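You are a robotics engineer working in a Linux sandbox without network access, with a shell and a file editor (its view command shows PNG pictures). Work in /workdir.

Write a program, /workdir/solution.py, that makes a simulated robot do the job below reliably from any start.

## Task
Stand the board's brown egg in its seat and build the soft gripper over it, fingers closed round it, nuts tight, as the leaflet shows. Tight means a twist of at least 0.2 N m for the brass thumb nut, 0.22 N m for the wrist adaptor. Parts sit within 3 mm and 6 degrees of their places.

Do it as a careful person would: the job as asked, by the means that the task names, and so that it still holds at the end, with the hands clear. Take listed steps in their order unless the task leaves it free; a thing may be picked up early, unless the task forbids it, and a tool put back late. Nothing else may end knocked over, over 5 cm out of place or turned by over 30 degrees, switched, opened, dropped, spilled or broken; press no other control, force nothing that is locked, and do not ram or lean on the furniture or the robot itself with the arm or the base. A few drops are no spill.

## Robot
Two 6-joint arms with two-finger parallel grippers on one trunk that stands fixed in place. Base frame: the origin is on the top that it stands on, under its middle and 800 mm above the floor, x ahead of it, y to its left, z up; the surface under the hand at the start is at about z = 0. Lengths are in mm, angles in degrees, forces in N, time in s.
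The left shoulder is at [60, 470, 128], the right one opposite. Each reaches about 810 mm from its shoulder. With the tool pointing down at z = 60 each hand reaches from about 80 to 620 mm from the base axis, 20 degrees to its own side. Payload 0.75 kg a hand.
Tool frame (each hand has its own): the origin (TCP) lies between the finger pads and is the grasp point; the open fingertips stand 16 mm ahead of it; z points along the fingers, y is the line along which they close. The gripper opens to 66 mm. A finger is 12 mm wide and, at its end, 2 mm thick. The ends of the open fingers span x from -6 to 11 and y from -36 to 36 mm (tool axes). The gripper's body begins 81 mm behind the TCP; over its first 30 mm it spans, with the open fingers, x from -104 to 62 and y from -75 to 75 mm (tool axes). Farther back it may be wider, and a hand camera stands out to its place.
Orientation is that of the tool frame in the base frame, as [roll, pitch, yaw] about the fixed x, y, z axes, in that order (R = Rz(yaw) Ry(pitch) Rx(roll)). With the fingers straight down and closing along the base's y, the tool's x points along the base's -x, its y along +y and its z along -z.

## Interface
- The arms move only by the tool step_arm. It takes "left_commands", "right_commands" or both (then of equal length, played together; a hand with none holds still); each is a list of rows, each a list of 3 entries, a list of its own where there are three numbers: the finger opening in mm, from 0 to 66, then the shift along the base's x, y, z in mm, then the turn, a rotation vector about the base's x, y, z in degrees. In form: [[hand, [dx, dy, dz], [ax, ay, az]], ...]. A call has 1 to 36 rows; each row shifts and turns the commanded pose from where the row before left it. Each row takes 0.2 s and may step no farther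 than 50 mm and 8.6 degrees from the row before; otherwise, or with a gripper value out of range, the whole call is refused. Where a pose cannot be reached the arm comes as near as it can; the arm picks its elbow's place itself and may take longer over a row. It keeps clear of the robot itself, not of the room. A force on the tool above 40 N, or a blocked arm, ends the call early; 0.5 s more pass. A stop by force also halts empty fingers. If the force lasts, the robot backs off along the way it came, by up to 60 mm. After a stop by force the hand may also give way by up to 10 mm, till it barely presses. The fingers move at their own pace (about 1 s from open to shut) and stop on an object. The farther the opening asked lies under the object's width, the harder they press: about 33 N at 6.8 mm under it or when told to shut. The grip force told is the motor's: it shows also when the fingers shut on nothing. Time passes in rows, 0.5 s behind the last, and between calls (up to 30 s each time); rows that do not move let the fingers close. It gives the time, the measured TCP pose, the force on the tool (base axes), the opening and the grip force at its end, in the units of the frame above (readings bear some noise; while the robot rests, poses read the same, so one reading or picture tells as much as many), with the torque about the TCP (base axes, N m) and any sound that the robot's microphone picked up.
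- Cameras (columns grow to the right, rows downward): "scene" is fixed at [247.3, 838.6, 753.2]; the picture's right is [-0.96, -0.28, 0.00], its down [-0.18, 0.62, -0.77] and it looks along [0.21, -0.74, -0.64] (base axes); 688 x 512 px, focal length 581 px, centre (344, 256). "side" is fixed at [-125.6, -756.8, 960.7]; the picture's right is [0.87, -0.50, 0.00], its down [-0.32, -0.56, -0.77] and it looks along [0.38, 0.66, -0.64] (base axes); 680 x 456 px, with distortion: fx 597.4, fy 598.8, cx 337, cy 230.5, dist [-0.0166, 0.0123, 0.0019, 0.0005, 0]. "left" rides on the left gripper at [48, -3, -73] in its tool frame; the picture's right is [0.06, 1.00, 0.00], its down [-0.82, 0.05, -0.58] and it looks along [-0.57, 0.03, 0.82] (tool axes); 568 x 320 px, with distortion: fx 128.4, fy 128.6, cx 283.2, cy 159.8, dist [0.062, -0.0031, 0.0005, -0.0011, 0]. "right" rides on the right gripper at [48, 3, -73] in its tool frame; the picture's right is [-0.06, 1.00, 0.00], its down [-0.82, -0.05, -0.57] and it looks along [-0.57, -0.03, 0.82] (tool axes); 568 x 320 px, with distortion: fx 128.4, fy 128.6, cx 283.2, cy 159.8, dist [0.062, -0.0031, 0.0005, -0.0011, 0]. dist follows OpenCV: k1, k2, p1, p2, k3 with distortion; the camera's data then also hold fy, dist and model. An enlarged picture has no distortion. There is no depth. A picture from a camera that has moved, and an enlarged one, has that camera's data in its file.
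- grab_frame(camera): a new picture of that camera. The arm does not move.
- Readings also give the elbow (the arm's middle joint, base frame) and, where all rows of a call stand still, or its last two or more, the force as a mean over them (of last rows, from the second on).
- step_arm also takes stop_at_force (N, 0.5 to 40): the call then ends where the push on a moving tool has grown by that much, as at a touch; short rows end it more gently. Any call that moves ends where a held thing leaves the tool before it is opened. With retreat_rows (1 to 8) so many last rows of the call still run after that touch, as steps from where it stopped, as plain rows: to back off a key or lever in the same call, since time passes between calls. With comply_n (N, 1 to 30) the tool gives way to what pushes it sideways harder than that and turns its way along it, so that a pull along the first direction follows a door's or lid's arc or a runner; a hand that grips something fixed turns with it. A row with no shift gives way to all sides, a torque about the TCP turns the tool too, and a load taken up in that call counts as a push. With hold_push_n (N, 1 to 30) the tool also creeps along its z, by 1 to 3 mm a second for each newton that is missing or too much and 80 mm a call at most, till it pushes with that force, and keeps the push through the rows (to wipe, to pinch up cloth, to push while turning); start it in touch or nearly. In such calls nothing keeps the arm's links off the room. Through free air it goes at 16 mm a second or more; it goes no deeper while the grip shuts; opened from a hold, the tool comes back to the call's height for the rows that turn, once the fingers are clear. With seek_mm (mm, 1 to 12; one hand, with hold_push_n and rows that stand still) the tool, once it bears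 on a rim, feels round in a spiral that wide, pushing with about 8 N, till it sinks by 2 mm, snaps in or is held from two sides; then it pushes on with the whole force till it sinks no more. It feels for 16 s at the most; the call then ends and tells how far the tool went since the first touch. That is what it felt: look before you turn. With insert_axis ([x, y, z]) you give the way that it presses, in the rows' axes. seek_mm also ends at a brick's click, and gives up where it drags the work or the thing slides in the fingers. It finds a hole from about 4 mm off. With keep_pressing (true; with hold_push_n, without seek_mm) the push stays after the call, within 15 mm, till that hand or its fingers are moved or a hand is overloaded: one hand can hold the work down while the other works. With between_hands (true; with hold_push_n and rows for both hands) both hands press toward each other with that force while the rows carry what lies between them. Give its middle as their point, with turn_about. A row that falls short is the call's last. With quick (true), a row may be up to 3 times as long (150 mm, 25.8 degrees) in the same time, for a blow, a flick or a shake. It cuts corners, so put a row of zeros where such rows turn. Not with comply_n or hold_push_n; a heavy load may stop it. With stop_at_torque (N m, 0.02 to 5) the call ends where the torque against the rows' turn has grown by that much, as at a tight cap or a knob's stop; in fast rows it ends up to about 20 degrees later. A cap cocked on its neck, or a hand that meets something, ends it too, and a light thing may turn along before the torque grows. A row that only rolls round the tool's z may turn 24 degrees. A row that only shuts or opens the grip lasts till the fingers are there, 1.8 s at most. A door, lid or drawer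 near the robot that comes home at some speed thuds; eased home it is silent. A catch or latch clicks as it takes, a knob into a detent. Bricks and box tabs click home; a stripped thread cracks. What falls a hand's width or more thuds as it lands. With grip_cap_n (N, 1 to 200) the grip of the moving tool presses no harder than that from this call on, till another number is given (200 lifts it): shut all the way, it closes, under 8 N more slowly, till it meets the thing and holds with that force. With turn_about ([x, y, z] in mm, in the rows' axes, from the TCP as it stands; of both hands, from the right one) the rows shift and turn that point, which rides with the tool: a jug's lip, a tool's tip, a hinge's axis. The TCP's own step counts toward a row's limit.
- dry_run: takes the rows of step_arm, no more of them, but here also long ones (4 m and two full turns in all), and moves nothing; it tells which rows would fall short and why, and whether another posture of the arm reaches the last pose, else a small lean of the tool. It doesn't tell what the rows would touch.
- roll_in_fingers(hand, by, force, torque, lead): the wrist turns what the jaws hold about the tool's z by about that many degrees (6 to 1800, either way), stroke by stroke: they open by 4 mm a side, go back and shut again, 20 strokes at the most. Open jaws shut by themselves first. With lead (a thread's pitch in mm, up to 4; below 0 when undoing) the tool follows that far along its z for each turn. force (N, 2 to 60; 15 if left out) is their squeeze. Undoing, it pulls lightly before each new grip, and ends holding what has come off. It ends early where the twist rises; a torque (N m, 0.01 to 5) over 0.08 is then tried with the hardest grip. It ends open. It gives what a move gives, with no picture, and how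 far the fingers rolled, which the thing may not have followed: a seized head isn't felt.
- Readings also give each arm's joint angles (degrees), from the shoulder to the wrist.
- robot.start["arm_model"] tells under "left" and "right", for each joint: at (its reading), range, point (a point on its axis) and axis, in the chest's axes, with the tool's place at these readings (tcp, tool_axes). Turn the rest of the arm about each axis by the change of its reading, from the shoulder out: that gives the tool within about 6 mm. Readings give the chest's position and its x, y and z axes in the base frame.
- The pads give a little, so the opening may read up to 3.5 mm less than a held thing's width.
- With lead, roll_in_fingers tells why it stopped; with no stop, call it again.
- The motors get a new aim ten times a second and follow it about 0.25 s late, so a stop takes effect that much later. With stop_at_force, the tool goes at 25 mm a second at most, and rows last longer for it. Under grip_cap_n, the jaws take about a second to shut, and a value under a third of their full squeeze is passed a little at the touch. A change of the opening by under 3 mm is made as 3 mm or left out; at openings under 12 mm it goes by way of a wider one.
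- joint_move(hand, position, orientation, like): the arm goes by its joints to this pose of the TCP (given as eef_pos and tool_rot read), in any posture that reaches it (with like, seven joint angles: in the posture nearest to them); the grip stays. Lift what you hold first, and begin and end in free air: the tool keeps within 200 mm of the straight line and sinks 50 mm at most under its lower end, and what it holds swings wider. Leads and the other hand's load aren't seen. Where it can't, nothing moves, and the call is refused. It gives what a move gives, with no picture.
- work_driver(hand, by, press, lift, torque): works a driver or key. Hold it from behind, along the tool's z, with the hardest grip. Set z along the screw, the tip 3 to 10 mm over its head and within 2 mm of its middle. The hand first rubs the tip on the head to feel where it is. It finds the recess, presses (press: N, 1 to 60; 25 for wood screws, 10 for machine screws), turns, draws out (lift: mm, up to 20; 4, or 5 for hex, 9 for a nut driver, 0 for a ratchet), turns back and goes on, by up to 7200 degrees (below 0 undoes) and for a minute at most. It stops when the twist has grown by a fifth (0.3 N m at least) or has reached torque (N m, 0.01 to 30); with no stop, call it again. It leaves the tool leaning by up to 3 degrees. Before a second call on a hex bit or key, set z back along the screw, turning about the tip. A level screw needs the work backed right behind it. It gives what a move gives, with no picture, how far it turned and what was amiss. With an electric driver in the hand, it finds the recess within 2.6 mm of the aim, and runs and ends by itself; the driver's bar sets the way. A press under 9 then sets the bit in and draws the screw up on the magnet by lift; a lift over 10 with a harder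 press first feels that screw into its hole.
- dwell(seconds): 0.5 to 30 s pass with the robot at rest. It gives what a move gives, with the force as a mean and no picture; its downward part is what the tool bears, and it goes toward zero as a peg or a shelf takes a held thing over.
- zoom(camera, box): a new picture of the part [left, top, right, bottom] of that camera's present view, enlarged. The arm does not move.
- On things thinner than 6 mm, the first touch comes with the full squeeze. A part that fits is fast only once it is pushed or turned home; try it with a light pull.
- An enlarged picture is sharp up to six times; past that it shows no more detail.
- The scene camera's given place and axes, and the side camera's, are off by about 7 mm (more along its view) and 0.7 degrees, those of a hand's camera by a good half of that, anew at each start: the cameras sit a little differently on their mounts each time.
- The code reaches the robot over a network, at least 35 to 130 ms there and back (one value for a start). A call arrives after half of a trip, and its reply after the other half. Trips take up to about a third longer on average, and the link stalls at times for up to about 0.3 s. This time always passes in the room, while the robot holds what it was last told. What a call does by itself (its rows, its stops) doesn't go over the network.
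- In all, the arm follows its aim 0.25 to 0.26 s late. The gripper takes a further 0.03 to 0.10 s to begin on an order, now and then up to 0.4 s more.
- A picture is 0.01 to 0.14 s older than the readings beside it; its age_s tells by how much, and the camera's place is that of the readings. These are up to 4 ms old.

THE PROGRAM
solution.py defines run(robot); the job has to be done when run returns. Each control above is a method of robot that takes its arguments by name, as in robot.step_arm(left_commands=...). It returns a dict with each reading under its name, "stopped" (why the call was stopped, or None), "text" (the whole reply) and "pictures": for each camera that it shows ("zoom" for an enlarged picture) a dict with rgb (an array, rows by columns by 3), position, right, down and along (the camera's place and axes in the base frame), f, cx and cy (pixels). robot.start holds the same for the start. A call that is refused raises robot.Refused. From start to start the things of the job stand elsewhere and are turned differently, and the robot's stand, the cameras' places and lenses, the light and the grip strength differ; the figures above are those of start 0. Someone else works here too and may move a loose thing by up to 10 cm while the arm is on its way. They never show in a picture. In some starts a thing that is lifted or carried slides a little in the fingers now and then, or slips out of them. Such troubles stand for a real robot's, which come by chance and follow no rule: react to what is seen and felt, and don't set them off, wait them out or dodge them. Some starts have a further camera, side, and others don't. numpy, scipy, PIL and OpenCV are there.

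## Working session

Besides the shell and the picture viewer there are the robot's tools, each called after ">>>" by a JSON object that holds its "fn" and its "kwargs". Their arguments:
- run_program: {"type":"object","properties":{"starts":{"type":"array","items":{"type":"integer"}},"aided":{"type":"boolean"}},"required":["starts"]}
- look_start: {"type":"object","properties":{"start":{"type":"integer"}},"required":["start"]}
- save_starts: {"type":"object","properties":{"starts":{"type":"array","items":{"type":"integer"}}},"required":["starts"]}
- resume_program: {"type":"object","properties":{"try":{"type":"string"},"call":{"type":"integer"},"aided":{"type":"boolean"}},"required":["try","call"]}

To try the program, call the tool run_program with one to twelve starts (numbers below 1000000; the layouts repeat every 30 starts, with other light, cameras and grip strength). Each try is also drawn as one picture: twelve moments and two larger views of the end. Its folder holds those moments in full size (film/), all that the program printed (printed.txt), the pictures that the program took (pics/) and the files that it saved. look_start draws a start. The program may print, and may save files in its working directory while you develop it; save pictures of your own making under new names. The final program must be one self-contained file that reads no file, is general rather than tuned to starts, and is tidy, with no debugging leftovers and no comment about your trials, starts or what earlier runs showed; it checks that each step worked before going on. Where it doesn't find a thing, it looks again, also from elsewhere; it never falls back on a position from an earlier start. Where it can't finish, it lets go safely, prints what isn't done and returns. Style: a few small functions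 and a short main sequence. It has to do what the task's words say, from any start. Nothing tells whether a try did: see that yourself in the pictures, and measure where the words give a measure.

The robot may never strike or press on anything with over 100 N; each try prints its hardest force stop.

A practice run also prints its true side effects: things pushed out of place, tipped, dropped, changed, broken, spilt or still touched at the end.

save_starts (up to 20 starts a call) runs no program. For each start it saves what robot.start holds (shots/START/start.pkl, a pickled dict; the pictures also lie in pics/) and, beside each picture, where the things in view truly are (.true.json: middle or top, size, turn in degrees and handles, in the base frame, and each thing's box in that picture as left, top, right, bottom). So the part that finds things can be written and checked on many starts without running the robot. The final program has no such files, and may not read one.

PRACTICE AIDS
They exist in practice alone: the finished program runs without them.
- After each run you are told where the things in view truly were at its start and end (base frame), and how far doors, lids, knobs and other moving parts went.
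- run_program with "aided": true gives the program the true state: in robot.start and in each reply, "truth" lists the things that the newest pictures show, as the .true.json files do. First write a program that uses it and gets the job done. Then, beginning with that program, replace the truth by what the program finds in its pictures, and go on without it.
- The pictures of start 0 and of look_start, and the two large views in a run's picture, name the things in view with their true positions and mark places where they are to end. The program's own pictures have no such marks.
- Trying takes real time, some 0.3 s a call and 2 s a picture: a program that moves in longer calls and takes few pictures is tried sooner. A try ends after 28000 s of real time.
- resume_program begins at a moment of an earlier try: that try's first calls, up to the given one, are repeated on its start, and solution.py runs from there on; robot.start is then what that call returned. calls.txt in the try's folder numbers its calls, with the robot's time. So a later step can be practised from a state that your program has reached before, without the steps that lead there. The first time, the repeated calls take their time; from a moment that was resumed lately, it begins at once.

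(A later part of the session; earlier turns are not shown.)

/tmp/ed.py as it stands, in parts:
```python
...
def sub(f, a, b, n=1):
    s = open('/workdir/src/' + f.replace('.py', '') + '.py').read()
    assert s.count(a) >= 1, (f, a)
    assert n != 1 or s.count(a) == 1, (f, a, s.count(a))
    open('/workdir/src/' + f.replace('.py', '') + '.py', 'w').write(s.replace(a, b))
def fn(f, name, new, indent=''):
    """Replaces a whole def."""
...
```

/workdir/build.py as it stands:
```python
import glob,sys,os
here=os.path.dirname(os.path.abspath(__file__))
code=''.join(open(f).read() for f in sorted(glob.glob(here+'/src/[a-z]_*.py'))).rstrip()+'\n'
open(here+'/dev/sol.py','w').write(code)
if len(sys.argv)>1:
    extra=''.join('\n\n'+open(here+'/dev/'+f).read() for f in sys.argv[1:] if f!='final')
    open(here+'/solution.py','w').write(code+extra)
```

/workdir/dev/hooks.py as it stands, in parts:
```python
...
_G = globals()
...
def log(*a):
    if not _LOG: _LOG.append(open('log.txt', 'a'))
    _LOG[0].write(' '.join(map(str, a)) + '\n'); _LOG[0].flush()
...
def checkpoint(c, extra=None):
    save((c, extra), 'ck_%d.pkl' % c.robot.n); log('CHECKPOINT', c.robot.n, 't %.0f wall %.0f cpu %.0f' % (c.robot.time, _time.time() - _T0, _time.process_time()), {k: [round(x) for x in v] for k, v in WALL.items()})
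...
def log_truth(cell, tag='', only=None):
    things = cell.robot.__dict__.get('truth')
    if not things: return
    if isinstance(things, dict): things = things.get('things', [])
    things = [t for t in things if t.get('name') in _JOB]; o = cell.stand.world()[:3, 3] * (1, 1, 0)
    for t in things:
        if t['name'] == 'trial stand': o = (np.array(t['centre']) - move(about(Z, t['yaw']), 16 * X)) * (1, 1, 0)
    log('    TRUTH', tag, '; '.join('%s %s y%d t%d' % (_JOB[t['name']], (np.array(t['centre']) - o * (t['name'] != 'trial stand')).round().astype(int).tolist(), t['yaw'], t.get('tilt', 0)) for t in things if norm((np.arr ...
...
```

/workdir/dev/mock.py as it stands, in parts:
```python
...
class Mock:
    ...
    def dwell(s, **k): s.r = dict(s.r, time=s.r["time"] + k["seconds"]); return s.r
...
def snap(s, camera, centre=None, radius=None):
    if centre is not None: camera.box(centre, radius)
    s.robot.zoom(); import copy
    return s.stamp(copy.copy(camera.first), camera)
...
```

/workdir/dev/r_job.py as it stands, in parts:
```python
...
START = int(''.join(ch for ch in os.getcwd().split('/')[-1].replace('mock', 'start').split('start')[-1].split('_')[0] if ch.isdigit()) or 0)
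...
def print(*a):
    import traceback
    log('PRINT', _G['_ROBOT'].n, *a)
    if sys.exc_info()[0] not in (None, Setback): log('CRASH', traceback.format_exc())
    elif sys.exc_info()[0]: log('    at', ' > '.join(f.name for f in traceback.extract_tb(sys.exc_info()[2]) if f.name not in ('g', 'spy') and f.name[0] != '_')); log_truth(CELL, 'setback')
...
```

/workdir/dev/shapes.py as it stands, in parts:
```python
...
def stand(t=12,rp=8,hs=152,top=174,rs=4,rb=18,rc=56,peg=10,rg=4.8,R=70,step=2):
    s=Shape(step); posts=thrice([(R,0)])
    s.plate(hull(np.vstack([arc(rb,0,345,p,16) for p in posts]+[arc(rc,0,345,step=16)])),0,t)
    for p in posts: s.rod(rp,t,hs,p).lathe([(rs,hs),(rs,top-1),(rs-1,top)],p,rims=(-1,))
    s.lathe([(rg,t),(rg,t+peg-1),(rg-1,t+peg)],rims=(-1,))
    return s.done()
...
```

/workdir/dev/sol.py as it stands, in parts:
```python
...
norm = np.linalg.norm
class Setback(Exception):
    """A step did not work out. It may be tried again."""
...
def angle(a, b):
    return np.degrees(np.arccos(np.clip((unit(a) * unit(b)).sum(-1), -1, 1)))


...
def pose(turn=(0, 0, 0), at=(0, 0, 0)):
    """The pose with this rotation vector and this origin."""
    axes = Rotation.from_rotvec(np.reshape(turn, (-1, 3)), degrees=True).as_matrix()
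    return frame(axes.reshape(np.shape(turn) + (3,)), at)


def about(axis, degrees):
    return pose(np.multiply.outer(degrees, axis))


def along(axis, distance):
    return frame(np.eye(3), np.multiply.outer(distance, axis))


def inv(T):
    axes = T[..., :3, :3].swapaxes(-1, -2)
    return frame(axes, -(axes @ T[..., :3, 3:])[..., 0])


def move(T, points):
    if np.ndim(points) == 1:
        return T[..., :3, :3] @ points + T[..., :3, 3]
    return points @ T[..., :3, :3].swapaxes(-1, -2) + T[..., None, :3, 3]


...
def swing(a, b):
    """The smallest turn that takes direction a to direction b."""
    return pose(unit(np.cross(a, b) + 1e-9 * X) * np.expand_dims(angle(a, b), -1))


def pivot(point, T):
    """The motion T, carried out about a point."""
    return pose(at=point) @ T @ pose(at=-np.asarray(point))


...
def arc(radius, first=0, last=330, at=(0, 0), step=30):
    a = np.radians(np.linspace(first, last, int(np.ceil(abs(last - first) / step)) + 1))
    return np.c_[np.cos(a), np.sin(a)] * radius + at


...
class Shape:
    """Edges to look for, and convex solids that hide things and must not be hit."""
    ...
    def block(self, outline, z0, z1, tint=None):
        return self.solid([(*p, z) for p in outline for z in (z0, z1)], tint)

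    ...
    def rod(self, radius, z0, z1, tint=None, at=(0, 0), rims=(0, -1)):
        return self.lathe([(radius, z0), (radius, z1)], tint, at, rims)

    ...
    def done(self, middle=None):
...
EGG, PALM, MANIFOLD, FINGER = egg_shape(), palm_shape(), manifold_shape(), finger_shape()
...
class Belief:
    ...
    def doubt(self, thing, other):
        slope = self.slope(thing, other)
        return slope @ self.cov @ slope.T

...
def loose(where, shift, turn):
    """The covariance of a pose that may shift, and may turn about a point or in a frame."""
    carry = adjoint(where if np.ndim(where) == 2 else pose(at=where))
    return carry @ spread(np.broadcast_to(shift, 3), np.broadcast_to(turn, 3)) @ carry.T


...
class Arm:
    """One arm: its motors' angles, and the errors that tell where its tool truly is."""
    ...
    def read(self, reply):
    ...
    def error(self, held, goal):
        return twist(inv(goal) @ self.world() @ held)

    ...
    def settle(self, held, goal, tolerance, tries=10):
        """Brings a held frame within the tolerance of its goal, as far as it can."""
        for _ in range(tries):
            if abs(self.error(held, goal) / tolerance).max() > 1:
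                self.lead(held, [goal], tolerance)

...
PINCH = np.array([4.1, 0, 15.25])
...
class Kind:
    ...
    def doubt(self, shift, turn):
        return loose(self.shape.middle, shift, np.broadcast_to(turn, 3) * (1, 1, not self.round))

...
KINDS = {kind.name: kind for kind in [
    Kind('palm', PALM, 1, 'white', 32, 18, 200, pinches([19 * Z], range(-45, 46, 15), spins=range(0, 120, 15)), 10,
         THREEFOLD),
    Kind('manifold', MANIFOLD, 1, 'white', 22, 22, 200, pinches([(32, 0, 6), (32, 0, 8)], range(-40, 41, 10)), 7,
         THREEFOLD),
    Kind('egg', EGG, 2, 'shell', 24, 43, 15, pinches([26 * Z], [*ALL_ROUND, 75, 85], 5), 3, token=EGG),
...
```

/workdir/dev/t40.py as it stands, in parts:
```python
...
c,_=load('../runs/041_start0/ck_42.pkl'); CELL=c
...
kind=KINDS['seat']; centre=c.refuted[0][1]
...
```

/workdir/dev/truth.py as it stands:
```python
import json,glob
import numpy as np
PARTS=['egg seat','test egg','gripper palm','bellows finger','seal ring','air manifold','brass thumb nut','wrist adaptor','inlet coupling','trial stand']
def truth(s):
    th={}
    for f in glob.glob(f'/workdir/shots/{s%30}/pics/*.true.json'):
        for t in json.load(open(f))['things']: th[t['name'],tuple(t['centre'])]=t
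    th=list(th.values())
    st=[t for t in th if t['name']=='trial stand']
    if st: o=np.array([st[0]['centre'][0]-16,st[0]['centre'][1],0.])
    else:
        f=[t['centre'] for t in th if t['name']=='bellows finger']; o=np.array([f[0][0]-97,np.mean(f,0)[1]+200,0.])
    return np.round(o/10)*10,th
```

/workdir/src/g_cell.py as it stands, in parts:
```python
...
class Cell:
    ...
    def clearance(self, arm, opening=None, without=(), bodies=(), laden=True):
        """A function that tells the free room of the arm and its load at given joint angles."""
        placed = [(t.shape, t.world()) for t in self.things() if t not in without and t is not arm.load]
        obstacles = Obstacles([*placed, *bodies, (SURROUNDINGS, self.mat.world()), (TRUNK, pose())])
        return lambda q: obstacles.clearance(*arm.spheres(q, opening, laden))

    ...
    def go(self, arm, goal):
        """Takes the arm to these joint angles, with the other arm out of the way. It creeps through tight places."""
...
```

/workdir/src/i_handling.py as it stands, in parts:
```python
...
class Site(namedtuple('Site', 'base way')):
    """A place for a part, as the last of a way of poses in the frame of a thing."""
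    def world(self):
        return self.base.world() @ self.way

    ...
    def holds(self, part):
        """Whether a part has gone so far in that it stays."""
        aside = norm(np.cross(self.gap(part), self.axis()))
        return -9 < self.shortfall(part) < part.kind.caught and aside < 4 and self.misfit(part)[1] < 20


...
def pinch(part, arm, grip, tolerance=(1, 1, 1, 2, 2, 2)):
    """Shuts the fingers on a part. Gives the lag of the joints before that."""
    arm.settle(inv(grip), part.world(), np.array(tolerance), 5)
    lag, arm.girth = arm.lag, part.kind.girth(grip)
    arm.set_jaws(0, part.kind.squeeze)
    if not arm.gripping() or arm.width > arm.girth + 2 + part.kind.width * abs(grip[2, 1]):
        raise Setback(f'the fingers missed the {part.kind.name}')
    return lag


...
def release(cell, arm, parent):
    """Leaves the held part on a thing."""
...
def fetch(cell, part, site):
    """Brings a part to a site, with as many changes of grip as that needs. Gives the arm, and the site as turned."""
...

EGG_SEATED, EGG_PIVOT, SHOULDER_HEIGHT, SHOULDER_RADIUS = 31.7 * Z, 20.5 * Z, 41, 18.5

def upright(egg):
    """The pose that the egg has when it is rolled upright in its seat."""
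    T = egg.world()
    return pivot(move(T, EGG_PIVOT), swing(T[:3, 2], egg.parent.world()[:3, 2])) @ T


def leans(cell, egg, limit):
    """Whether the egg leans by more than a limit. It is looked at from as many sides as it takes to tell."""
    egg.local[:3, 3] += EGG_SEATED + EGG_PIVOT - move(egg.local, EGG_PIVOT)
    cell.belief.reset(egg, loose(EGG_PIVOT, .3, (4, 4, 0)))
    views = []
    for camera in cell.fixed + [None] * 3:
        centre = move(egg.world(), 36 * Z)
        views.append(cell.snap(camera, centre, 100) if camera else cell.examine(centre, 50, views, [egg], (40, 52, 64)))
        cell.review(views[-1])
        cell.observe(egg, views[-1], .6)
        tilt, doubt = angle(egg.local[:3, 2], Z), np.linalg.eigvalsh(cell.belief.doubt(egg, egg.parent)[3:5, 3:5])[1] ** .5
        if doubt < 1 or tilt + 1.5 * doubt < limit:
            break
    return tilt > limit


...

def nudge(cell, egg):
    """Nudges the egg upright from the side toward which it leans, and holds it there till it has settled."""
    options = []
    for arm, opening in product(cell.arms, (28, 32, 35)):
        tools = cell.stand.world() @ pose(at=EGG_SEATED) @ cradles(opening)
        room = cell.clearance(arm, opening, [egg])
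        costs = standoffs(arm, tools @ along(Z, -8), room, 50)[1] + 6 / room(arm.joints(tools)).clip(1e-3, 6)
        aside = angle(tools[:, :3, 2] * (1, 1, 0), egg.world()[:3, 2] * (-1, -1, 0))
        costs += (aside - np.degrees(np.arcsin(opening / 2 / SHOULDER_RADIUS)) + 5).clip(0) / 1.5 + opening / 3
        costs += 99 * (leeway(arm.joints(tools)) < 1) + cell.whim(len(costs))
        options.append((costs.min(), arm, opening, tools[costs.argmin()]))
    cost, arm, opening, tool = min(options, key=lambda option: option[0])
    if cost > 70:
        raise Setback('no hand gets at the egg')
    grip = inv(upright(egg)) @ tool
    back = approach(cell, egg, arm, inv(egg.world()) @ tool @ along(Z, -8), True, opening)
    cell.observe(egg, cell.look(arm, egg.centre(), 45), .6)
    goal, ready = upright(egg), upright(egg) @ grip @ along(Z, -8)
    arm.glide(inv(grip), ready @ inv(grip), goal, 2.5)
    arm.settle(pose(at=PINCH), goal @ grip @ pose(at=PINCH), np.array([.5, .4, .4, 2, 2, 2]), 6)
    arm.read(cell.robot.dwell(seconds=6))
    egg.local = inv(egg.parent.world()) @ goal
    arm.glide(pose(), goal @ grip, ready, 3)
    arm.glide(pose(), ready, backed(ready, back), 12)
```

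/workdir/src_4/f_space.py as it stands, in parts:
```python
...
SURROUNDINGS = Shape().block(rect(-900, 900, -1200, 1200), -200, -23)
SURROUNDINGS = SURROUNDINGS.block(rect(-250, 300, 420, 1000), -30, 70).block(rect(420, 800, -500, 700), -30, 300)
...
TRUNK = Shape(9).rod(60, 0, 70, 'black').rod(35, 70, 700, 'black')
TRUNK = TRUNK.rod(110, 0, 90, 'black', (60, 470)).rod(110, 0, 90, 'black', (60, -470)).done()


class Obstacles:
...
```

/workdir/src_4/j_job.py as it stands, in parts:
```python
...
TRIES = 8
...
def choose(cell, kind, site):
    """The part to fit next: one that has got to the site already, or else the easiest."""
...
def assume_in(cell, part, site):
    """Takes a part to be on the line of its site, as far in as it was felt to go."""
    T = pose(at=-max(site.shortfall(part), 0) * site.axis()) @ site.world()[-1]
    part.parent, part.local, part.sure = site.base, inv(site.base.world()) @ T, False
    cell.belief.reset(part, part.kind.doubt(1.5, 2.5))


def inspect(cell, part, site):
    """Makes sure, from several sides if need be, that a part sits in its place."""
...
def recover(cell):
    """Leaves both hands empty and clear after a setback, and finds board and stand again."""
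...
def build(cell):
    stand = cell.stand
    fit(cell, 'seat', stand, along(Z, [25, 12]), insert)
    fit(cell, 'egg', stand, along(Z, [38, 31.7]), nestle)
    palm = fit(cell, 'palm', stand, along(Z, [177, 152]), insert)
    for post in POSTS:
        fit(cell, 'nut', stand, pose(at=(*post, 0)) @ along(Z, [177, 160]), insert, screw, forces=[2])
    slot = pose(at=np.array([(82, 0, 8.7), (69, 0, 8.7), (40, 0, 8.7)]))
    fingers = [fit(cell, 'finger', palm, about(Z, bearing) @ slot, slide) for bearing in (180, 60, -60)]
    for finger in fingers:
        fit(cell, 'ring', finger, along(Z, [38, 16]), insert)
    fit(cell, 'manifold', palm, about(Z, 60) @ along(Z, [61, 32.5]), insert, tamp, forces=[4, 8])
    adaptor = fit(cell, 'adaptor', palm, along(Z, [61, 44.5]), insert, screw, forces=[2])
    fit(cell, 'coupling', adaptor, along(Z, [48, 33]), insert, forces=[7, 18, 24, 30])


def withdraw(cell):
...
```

```bash
cd /workdir; cp -r src src_5; cat /tmp/ed.py; python3 - <<'E'
exec(open('/tmp/ed.py').read())
sub('f_space.py', """TRUNK = TRUNK.rod(110, 0, 90, 'black', (60, 470)).rod(110, 0, 90, 'black', (60, -470)).done()
""", """TRUNK = TRUNK.rod(110, 0, 90, 'black', (60, 470)).rod(110, 0, 90, 'black', (60, -470)).done()
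SHOULDERS = Shape().block(arc(104, at=(60, 470)), 0, 200).block(arc(104, at=(60, -470)), 0, 200).done()
""")
sub('g_cell.py', "(SURROUNDINGS, self.mat.world()), (TRUNK, pose())])", "(SURROUNDINGS, self.mat.world()), (TRUNK, pose()), (SHOULDERS, pose())])")
sub('i_handling.py', """    arm.settle(inv(grip), part.world(), np.array(tolerance), 5)
""", """    arm.settle(inv(grip), part.world(), np.array(tolerance), 5)
    if norm(arm.error(pose(at=PINCH), part.world() @ grip @ pose(at=PINCH))[:3]) > 5:
        raise Setback(f'the hand does not get round the {part.kind.name}')
""")
sub('i_handling.py', "31.7 * Z, 20.5 * Z, 41, 18.5", "31.7 * Z, 24 * Z, 41, 17.9")
sub('i_handling.py', "loose(EGG_PIVOT, .3, (4, 4, 0))", "loose(EGG_PIVOT, .6, (5, 5, 0))")
sub('i_handling.py', "if doubt < 1 or tilt + 1.5 * doubt < limit:", "if doubt < 1.1 or tilt + 1.5 * doubt < limit:")
sub('i_handling.py', '''def nudge(cell, egg):
    """Nudges the egg upright from the side toward which it leans, and holds it there till it has settled."""''',
'''def nudge(cell, egg, past):
    """Nudges the egg from the side toward which it leans to a little past upright, and holds it till it has settled."""''')
sub('i_handling.py', "product(cell.arms, (28, 32, 35))", "product(cell.arms, (28, 31, 34))")
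sub('i_handling.py', "    goal, ready = upright(egg), upright(egg) @ grip @ along(Z, -8)\n", "    goal, ready = pose(at=past) @ upright(egg), upright(egg) @ grip @ along(Z, -8)\n")
sub('i_handling.py', "dwell(seconds=6))\n    egg.local = inv(egg.parent.world()) @ goal\n", "dwell(seconds=12))\n    egg.local = inv(egg.parent.world()) @ upright(egg)\n")
s=open('src/i_handling.py').read()
s+='''

def right_egg(cell, egg):
    """The egg creeps in its seat while the stand is worked on. It is nudged back, farther each time it still leans."""
    past = np.zeros(3)
    for _ in range(4):
        if not leans(cell, egg, 4 + .4 * min(cell.mishaps, 3)):
            return
        past -= egg.world()[:3, 2] * (4, 4, 0)
        nudge(cell, egg, past)
    raise Setback('the egg still leans')
'''
open('src/i_handling.py','w').write(s)
fn('j_job.py','fit','''def persist(cell, step, failure):
    """Tries a step till it works, and puts things in order after each setback."""
    for cell.mishaps in range(TRIES):
        try:
            if cell.mishaps:
                recover(cell)
            return step()
        except (Setback, ValueError, cell.robot.Refused) as trouble:
            print(f'Once more: {trouble}.')
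    raise Setback(failure)


def fit(cell, name, base, way, skill, finish=None, **options):
    """Fits one part and checks it. Some parts are set on by the skill, and finished after letting go."""
    def attempt():
        part = choose(cell, KINDS[name], site)
        if not (finish and site.holds(part)):
            arm, turned_site = fetch(cell, part, site)
            skill(cell, arm, turned_site, **options)
            release(cell, arm, base)
        assume_in(cell, part, site)
        if finish:
            finish(cell, part, site)
        inspect(cell, part, site)
        part.placed = True
        return part

    site = cell.site = Site(base, way)
    return persist(cell, attempt, f'the {name} is not fitted')
''')
sub('j_job.py', "    fit(cell, 'egg', stand", "    egg = fit(cell, 'egg', stand")
sub('j_job.py', "forces=[7, 18, 24, 30])\n", "forces=[7, 18, 24, 30])\n    persist(cell, lambda: right_egg(cell, egg), 'the egg is not upright')\n")
E
python3 build.py; sed -n 78,135p src/j_job.py; cat dev/planall.py
```

```text
import re
def sub(f, a, b, n=1):
    s = open('/workdir/src/' + f.replace('.py', '') + '.py').read()
    assert s.count(a) >= 1, (f, a)
    assert n != 1 or s.count(a) == 1, (f, a, s.count(a))
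    open('/workdir/src/' + f.replace('.py', '') + '.py', 'w').write(s.replace(a, b))
def fn(f, name, new, indent=''):
    """Replaces a whole def."""
    s = open('/workdir/src/' + f.replace('.py', '') + '.py').read()
    m = re.search(r'^%sdef %s\(.*?(?=^\n%s(?:%s\S|\Z)|^\n\n\S|\n*\Z)' % (indent, name, '' if indent else '\n', indent), s, re.S | re.M)
    assert m, (f, name)
    tail = s[m.end():]
    new = new.strip('\n') + ('\n' if tail.strip() else '') if new.strip() else ''
    if not new: tail = tail[1 if indent else 2:]
    open('/workdir/src/' + f.replace('.py', '') + '.py', 'w').write(s[:m.start()] + new + tail)
            arm.glide(pose(), arm.world(), backed(arm.world(), 20), 10)


def persist(cell, step, failure):
    """Tries a step till it works, and puts things in order after each setback."""
    for cell.mishaps in range(TRIES):
        try:
            if cell.mishaps:
                recover(cell)
            return step()
        except (Setback, ValueError, cell.robot.Refused) as trouble:
            print(f'Once more: {trouble}.')
    raise Setback(failure)


def fit(cell, name, base, way, skill, finish=None, **options):
    """Fits one part and checks it. Some parts are set on by the skill, and finished after letting go."""
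    def attempt():
        part = choose(cell, KINDS[name], site)
        if not (finish and site.holds(part)):
            arm, turned_site = fetch(cell, part, site)
            skill(cell, arm, turned_site, **options)
            release(cell, arm, base)
        assume_in(cell, part, site)
        if finish:
            finish(cell, part, site)
        inspect(cell, part, site)
        part.placed = True
        return part

    site = cell.site = Site(base, way)
    return persist(cell, attempt, f'the {name} is not fitted')


def build(cell):
    stand = cell.stand
    fit(cell, 'seat', stand, along(Z, [25, 12]), insert)
    egg = fit(cell, 'egg', stand, along(Z, [38, 31.7]), nestle)
    palm = fit(cell, 'palm', stand, along(Z, [177, 152]), insert)
    for post in POSTS:
        fit(cell, 'nut', stand, pose(at=(*post, 0)) @ along(Z, [177, 160]), insert, screw, forces=[2])
    slot = pose(at=np.array([(82, 0, 8.7), (69, 0, 8.7), (40, 0, 8.7)]))
    fingers = [fit(cell, 'finger', palm, about(Z, bearing) @ slot, slide) for bearing in (180, 60, -60)]
    for finger in fingers:
        fit(cell, 'ring', finger, along(Z, [38, 16]), insert)
    fit(cell, 'manifold', palm, about(Z, 60) @ along(Z, [61, 32.5]), insert, tamp, forces=[4, 8])
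    adaptor = fit(cell, 'adaptor', palm, along(Z, [61, 44.5]), insert, screw, forces=[2])
    fit(cell, 'coupling', adaptor, along(Z, [48, 33]), insert, forces=[7, 18, 24, 30])
    persist(cell, lambda: right_egg(cell, egg), 'the egg is not upright')


def withdraw(cell):
    """Leaves the hands empty and parked, as far as that can be done."""
    for cell.mishaps in range(5):
        try:
            if cell.mishaps or any(arm.load for arm in cell.arms):
                recover(cell)
            for arm in cell.arms:
"""python3 planall.py starts : planning only, with true places."""
import sys, pickle, time
from sol import *
from truth import truth
np.set_printoptions(suppress=True, linewidth=190, precision=0)
class Fake:
    def __init__(s, start): s.start = start
NAMES = {'egg seat': 'seat', 'test egg': 'egg', 'gripper palm': 'palm', 'seal ring': 'ring', 'air manifold': 'manifold', 'brass thumb nut': 'nut', 'wrist adaptor': 'adaptor', 'inlet coupling': 'coupling'}
def true_pose(kind, t):
    pts = kind.shape.points
    return pose(at=np.array(t['centre'], float)) @ about(Z, t['yaw']) @ about(Y, t.get('tilt', 0)) @ pose(at=-(pts.min(0) + pts.max(0)) / 2)
def setup(st):
    o, things = truth(st)
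    c = Cell(Fake(pickle.load(open('/workdir/shots/%d/start.pkl' % st, 'rb'))))
    c.board.local = pose(at=o + 23 * Z)
    for t in (c.board, c.stand, c.mat, c.station): c.belief.reset(t, spread(1, 1, 1, .1, .1, .1))
    for slot in RACK_SLOTS: Part(c, KINDS['finger'], c.board.world() @ pose(at=(*slot, 122)))
    for t in things:
        if t['name'] in NAMES: kind = KINDS[NAMES[t['name']]]; Part(c, kind, true_pose(kind, t))
    return c
def where(c, p): return '%s tilt %.0f' % (move(inv(c.board.world()), p.centre()), angle(p.world()[:3, 2], Z))
def hard(c, parts, site, name, out):
    opts = []
    for pains, (enough, more) in enumerate(zip((16, 19, 35, np.inf), zip(*[plans(c, p, site) for p in parts]))):
        opts += [(*m, pains) for m in more]; b = min(opts, key=lambda o: o[0])
        if b[0] < enough: break
    cost, arm, grip, stop, p, pains = b; t = '%s %.0f p%d%s' % (name, cost, pains, '' if stop is site else 'D')
    if np.isfinite(cost):
        T = p.world() @ grip; op = opening_for(c, arm, p, T); back = reach(c, arm, p, p.world(), T[None], op, 1)[0, 0]
        arm.width = op; c.other(arm).q = PARKED; q = arm.joints(backed(T, back)); sp = c.airspace(arm)
        path = escape(arm, q, sp, (9, -99), c.chance); rooms = sp(path)[:, 0]; arm.q = PARKED
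        cen, rad = arm.spheres(arm.joints(T)[None], op); keep = np.r_[hand_spheres(round(op))[:, 2] < -20, [True] * 6]
        hi = Obstacles([(t.shape, t.world()) for t in c.things() if t is not p]).clearance(cen[:, keep], rad[keep])[0]
        if hi < 12 or cost > 26: t += ' %s %s skew%.0f lean%.0f q3 %.0f op%d back%d hi%.1f esc%d min%.1f route %s' % (where(c, p), arm.name[0], np.degrees(grip[2, 1]), angle(T[:3, 2], -Z), q[2], op, back, hi, len(path) - 1, rooms.min(), find_route(arm, path[-1], sp, c.chance) is not None)
    else: t += where(c, p)
    out.append(t); return cost, p
if __name__ == '__main__':
  import sol
  for st in map(int, sys.argv[1:]):
    c = setup(st); out = []
    def fit(cell, name, base, way, *a, **k):
        site = Site(base, way); parts = [p for p in c.parts if p.kind.name == name and not p.placed]
        if not parts: out.append('no ' + name); return base
        best = min([(next(plans(c, p, site))[0], p) for p in parts], key=lambda o: o[0])
        if best[0] >= 16:
            best = hard(c, parts, site, name, out)
        p = best[1]; p.parent, p.local, p.placed = base, way[-1], True
        return p
    sol.fit = fit; sol.build(c)
    print(st, '; '.join(out), flush=True)
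```

```bash
cd /workdir/dev; export OMP_NUM_THREADS=1; sed -i 's/    sol.fit = fit; sol.build(c)/    sol.fit = fit; sol.right_egg = lambda *a: None; sol.build(c)/' planall.py; grep -n "sol.build" *.py; (timeout 550 python3 planall.py 13 4 0 24 &  timeout 550 python3 planall.py 1 15 12; wait)
```

```text
eggfin.py:13:    sol.fit = fit; sol.build(c); return c
planall.py:49:    sol.fit = fit; sol.right_egg = lambda *a: None; sol.build(c)
13 
1 ring 18 p2 [ 142. -144.    5.] tilt 0 r skew-24 lean32 q3 47 op21 back50 hi2.5 esc0 min14.2 route True; coupling 18 p0 [-23. 101.   7.] tilt 90 l skew0 lean50 q3 47 op27 back20 hi5.9 esc0 min10.9 route True
4 ring inf p0[154. -86.  -1.] tilt 33; no ring
0 finger 17 p1D; ring 19 p2 [ 158. -256.   -2.] tilt 90 r skew-16 lean60 q3 50 op21 back50 hi1.9 esc0 min25.0 route True
15 nut 17 p1D [-153.  176.  -15.] tilt 180 l skew0 lean20 q3 128 op36 back50 hi5.1 esc0 min25.0 route True; nut 17 p2; ring inf p0[ 154. -129.   -2.] tilt 22
24 nut 17 p1D [-170.   20.  -15.] tilt 180 l skew0 lean20 q3 110 op36 back50 hi7.6 esc0 min20.7 route True; ring 20 p2 [ 136. -241.    5.] tilt 0 r skew0 lean30 q3 27 op21 back20 hi1.3 esc1 min5.9 route True
12 ring 16 p2 [135. -94.   5.] tilt 0 l skew-8 lean60 q3 39 op27 back50 hi0.4 esc0 min18.7 route True
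```

```bash
cd /workdir/dev; export OMP_NUM_THREADS=1; cp config.py config_049.py; sed -i 's/    sol.fit = fit; sol.build(c); return c/    sol.fit = fit; sol.right_egg = lambda *a: None; sol.build(c); return c/' eggfin.py; cat > config.py <<'E'
LIMIT = 3300
_leans = leans
def leans(c, egg, limit):
    t = c.robot.time; r = _leans(c, egg, limit); z = egg.local[:3, 2]
    log('MEASURE', r, 'est %.1f dir %.0f' % (angle(z, Z), np.degrees(np.arctan2(z[1], z[0]))), 'true', _G.get('_TILT'), 'doubt', np.sqrt(np.diag(c.belief.doubt(egg, c.stand)).clip(0)), 'pivot', move(egg.local, EGG_PIVOT), 'took %.0f' % (c.robot.time - t))
    return r
_build = build
def build(c):
    _build(c); log('JOB DONE t %.0f' % c.robot.time); checkpoint(c)
    for camera in c.fixed: c.snap(camera); log_truth(c, 'done')
    egg, = [p for p in c.parts if p.placed and p.shape is EGG]
    if c.robot.time < 2750:
        d = move(about(Z, np.random.default_rng(START).uniform(0, 360)), X); T = upright(egg)
        egg.local = inv(c.stand.world()) @ pivot(move(T, EGG_PIVOT), swing(Z, Z - .03 * d)) @ T
        log('TIP toward %.0f' % np.degrees(np.arctan2(d[1], d[0]))); nudge(c, egg, 2.5 * d)
        persist(c, lambda: right_egg(c, egg), 'egg again'); log('RIGHTED t %.0f' % c.robot.time)
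_approach = approach
def approach(cell, part, arm, grip, fast=False, opening=None):
    if opening:
        z = (part.world() @ grip)[:3, 2]; log('   cage', arm.name, opening, 'from %.0f lean %.0f' % (np.degrees(np.arctan2(-z[1], -z[0])), angle(z, -Z)), 'x', (part.world() @ grip)[2, 0].round())
    return _approach(cell, part, arm, grip, fast, opening)
_settle = Arm.settle
def _s(s, held, goal, tol, tries=10):
    r = _settle(s, held, goal, tol, tries)
    if tries == 6 and s.load is None: log('   settled', s.robot.n, s.error(held, goal), 'w %.1f' % s.width, 'true', _G.get('_TILT'))
    return r
Arm.settle = _s
E
cd ..; python3 build.py hooks.py r_job.py; cd dev; cat mock.py | head -80; (time timeout 570 python3 mock.py 17) 2>&1 | tail -5; grep -E "^(FIT|PRINT|FAILED|ENDED|TIME|CRASH|MEASURE|JOB|TIP|RIGHT)" /tmp/mock17/log.txt | cut -c1-150
```

```text
"""python3 mock.py START : runs /workdir/solution.py's logic against a perfect robot, with vision stubbed."""
import sys, os, pickle, json
st = int(sys.argv[1]); os.makedirs('/tmp/mock%d' % st, exist_ok=True); os.chdir('/tmp/mock%d' % st)
if os.path.exists('log.txt'): os.remove('log.txt')
sys.path.insert(0, '/workdir/dev')
exec(open('/workdir/solution.py').read())
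from truth import truth
class Mock:
    class Refused(Exception): pass
    def __init__(s):
        s.start = pickle.load(open('/workdir/shots/%d/start.pkl' % (st % 30), 'rb')); s.r = {k: v for k, v in s.start.items() if k != 'pictures'}; s.turned = 0; s.cmd = {}
    def sag(s, arm, q):
        _, fore, tool = links(arm.shoulder, arm.side, q + .01 * np.eye(7, 6, -1)); h = .05 * fore[..., 2, 3] + .145 * move(tool, -96 * Z)[..., 2]
        return (h[1:] - h[0]) / .01 / STIFFNESS
    def step_arm(s, **k):
        name = 'left' if 'left_commands' in k else 'right'; rows = k[name + '_commands']; arm = [a for a in CELL.arms if a.name == name][0]
        assert 1 <= len(rows) <= 36; json.dumps(k)
        lim = 3 if k.get('quick') else 1
        T = s.cmd.setdefault(name, links(arm.shoulder, arm.side, arm.q + s.sag(arm, arm.q))[2]); r = s.r = dict(s.r, stopped=None, text='')
        for o, d, a in rows:
            assert 0 <= o <= 66 and norm(d) <= 50 * lim and norm(a) <= 8.6 * lim, (o, d, a)
            T[:3, 3] += d; T[:3, :3] = pose(a)[:3, :3] @ T[:3, :3]
            if 'stop_at_torque' in k: s.turned += norm(a)
        r['time'] += .2 * len(rows) + .6; r[name + '_wrist_torque'] = [0, 0, .4 * (s.turned > 2200)]; r[name + '_wrist_force'] = [0, 0, 0]
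        if 'stop_at_torque' in k and s.turned > 2200: r['stopped'] = 'torque'
        if 'hold_push_n' in k and arm.load is not None:
            ax = np.array(k['insert_axis']); T[:3, 3] += ax * ((GOAL - arm.load.world())[:3, 3] @ ax - 6 * (arm.load.kind.name in ('nut', 'adaptor'))); s.turned = 0
        q = joint_angles(arm.shoulder, arm.side, T); P = links(arm.shoulder, arm.side, q - s.sag(arm, q))[2]
        if o < 1:
            near = arm.load or min(CELL.parts, key=lambda p: norm(p.centre() - move(arm.world(), PINCH))); o = near.kind.girth(inv(near.world()) @ arm.world()) - 1
        r[name + '_grip_width'] = o; r[name + '_eef_pos'] = P[:3, 3]; r[name + '_tool_rot'] = Rotation.from_matrix(P[:3, :3]).as_euler('xyz', degrees=True)
        return r
    def dwell(s, **k): s.r = dict(s.r, time=s.r["time"] + k["seconds"]); return s.r
    def zoom(s, **k): s.r = dict(s.r, time=s.r['time'] + .3); return s.r
def snap(s, camera, centre=None, radius=None):
    if centre is not None: camera.box(centre, radius)
    s.robot.zoom(); import copy
    return s.stamp(copy.copy(camera.first), camera)
Cell.snap = snap; Cell.observe = lambda *a, **k: True; endwise = lambda *a: 99; Cell.sample_board = lambda *a: None
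FRICTION = FRICTION * 1e-3
NAMES = {'egg seat': 'seat', 'test egg': 'egg', 'gripper palm': 'palm', 'seal ring': 'ring', 'air manifold': 'manifold', 'brass thumb nut': 'nut', 'wrist adaptor': 'adaptor', 'inlet coupling': 'coupling'}
o, things = truth(st)
def find_station(s):
    s.board.local = pose(at=o + 23 * Z)
    for t in (s.board, s.stand, s.mat, s.station): s.belief.reset(t, spread(1, 1, 1, .1, .1, .1))
Cell.find_station = find_station
def true_pose(kind, t):
    return about(Z, t['yaw'])[:3, :3], t
def true_pose(kind, t):
    tilt = t.get('tilt', 0)
    R = about(Z, t['yaw']) @ about(Y, tilt)
    pts = kind.shape.points
    return pose(at=np.array(t['centre'], float)) @ R @ pose(at=-(pts.min(0) + pts.max(0)) / 2)
def search(cell, views, spots):
    if len(cell.parts) > 3: return
    for t in things:
        if t['name'] in NAMES:
            kind = KINDS[NAMES[t['name']]]; Part(cell, kind, true_pose(kind, t))
def confirm(cell, part):
    views = []
    for _ in range(2): views.append(cell.examine(part.centre(), part.kind.shape.radius + 18, views, [part]))
    part.sure = True
SKIP = sys.argv[2].split(',') if len(sys.argv) > 2 else (); LIMIT = 9999; TRIES = 2
def save(*a): pass
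run(Mock())

real	0m33.450s
user	0m32.946s
sys	0m0.394s
FIT seat 1
FIT egg 1
FIT palm 1
FIT nut 1
FIT nut 2
FIT nut 3
FIT finger 1
FIT finger 2
FIT finger 3
FIT ring 1
FIT ring 2
FIT ring 3
FIT manifold 1
FIT adaptor 1
FIT coupling 1
MEASURE False est 0.0 dir 0 true None doubt [2.2 2.2 0.6 5.  5.  0. ] pivot [ 0.   0.  55.7] took 16
JOB DONE t 1749
TIP toward -56
MEASURE False est 0.0 dir -146 true None doubt [2.2 2.2 0.6 5.  5.  0. ] pivot [ 0.   0.  55.7] took 17
RIGHTED t 1811
```

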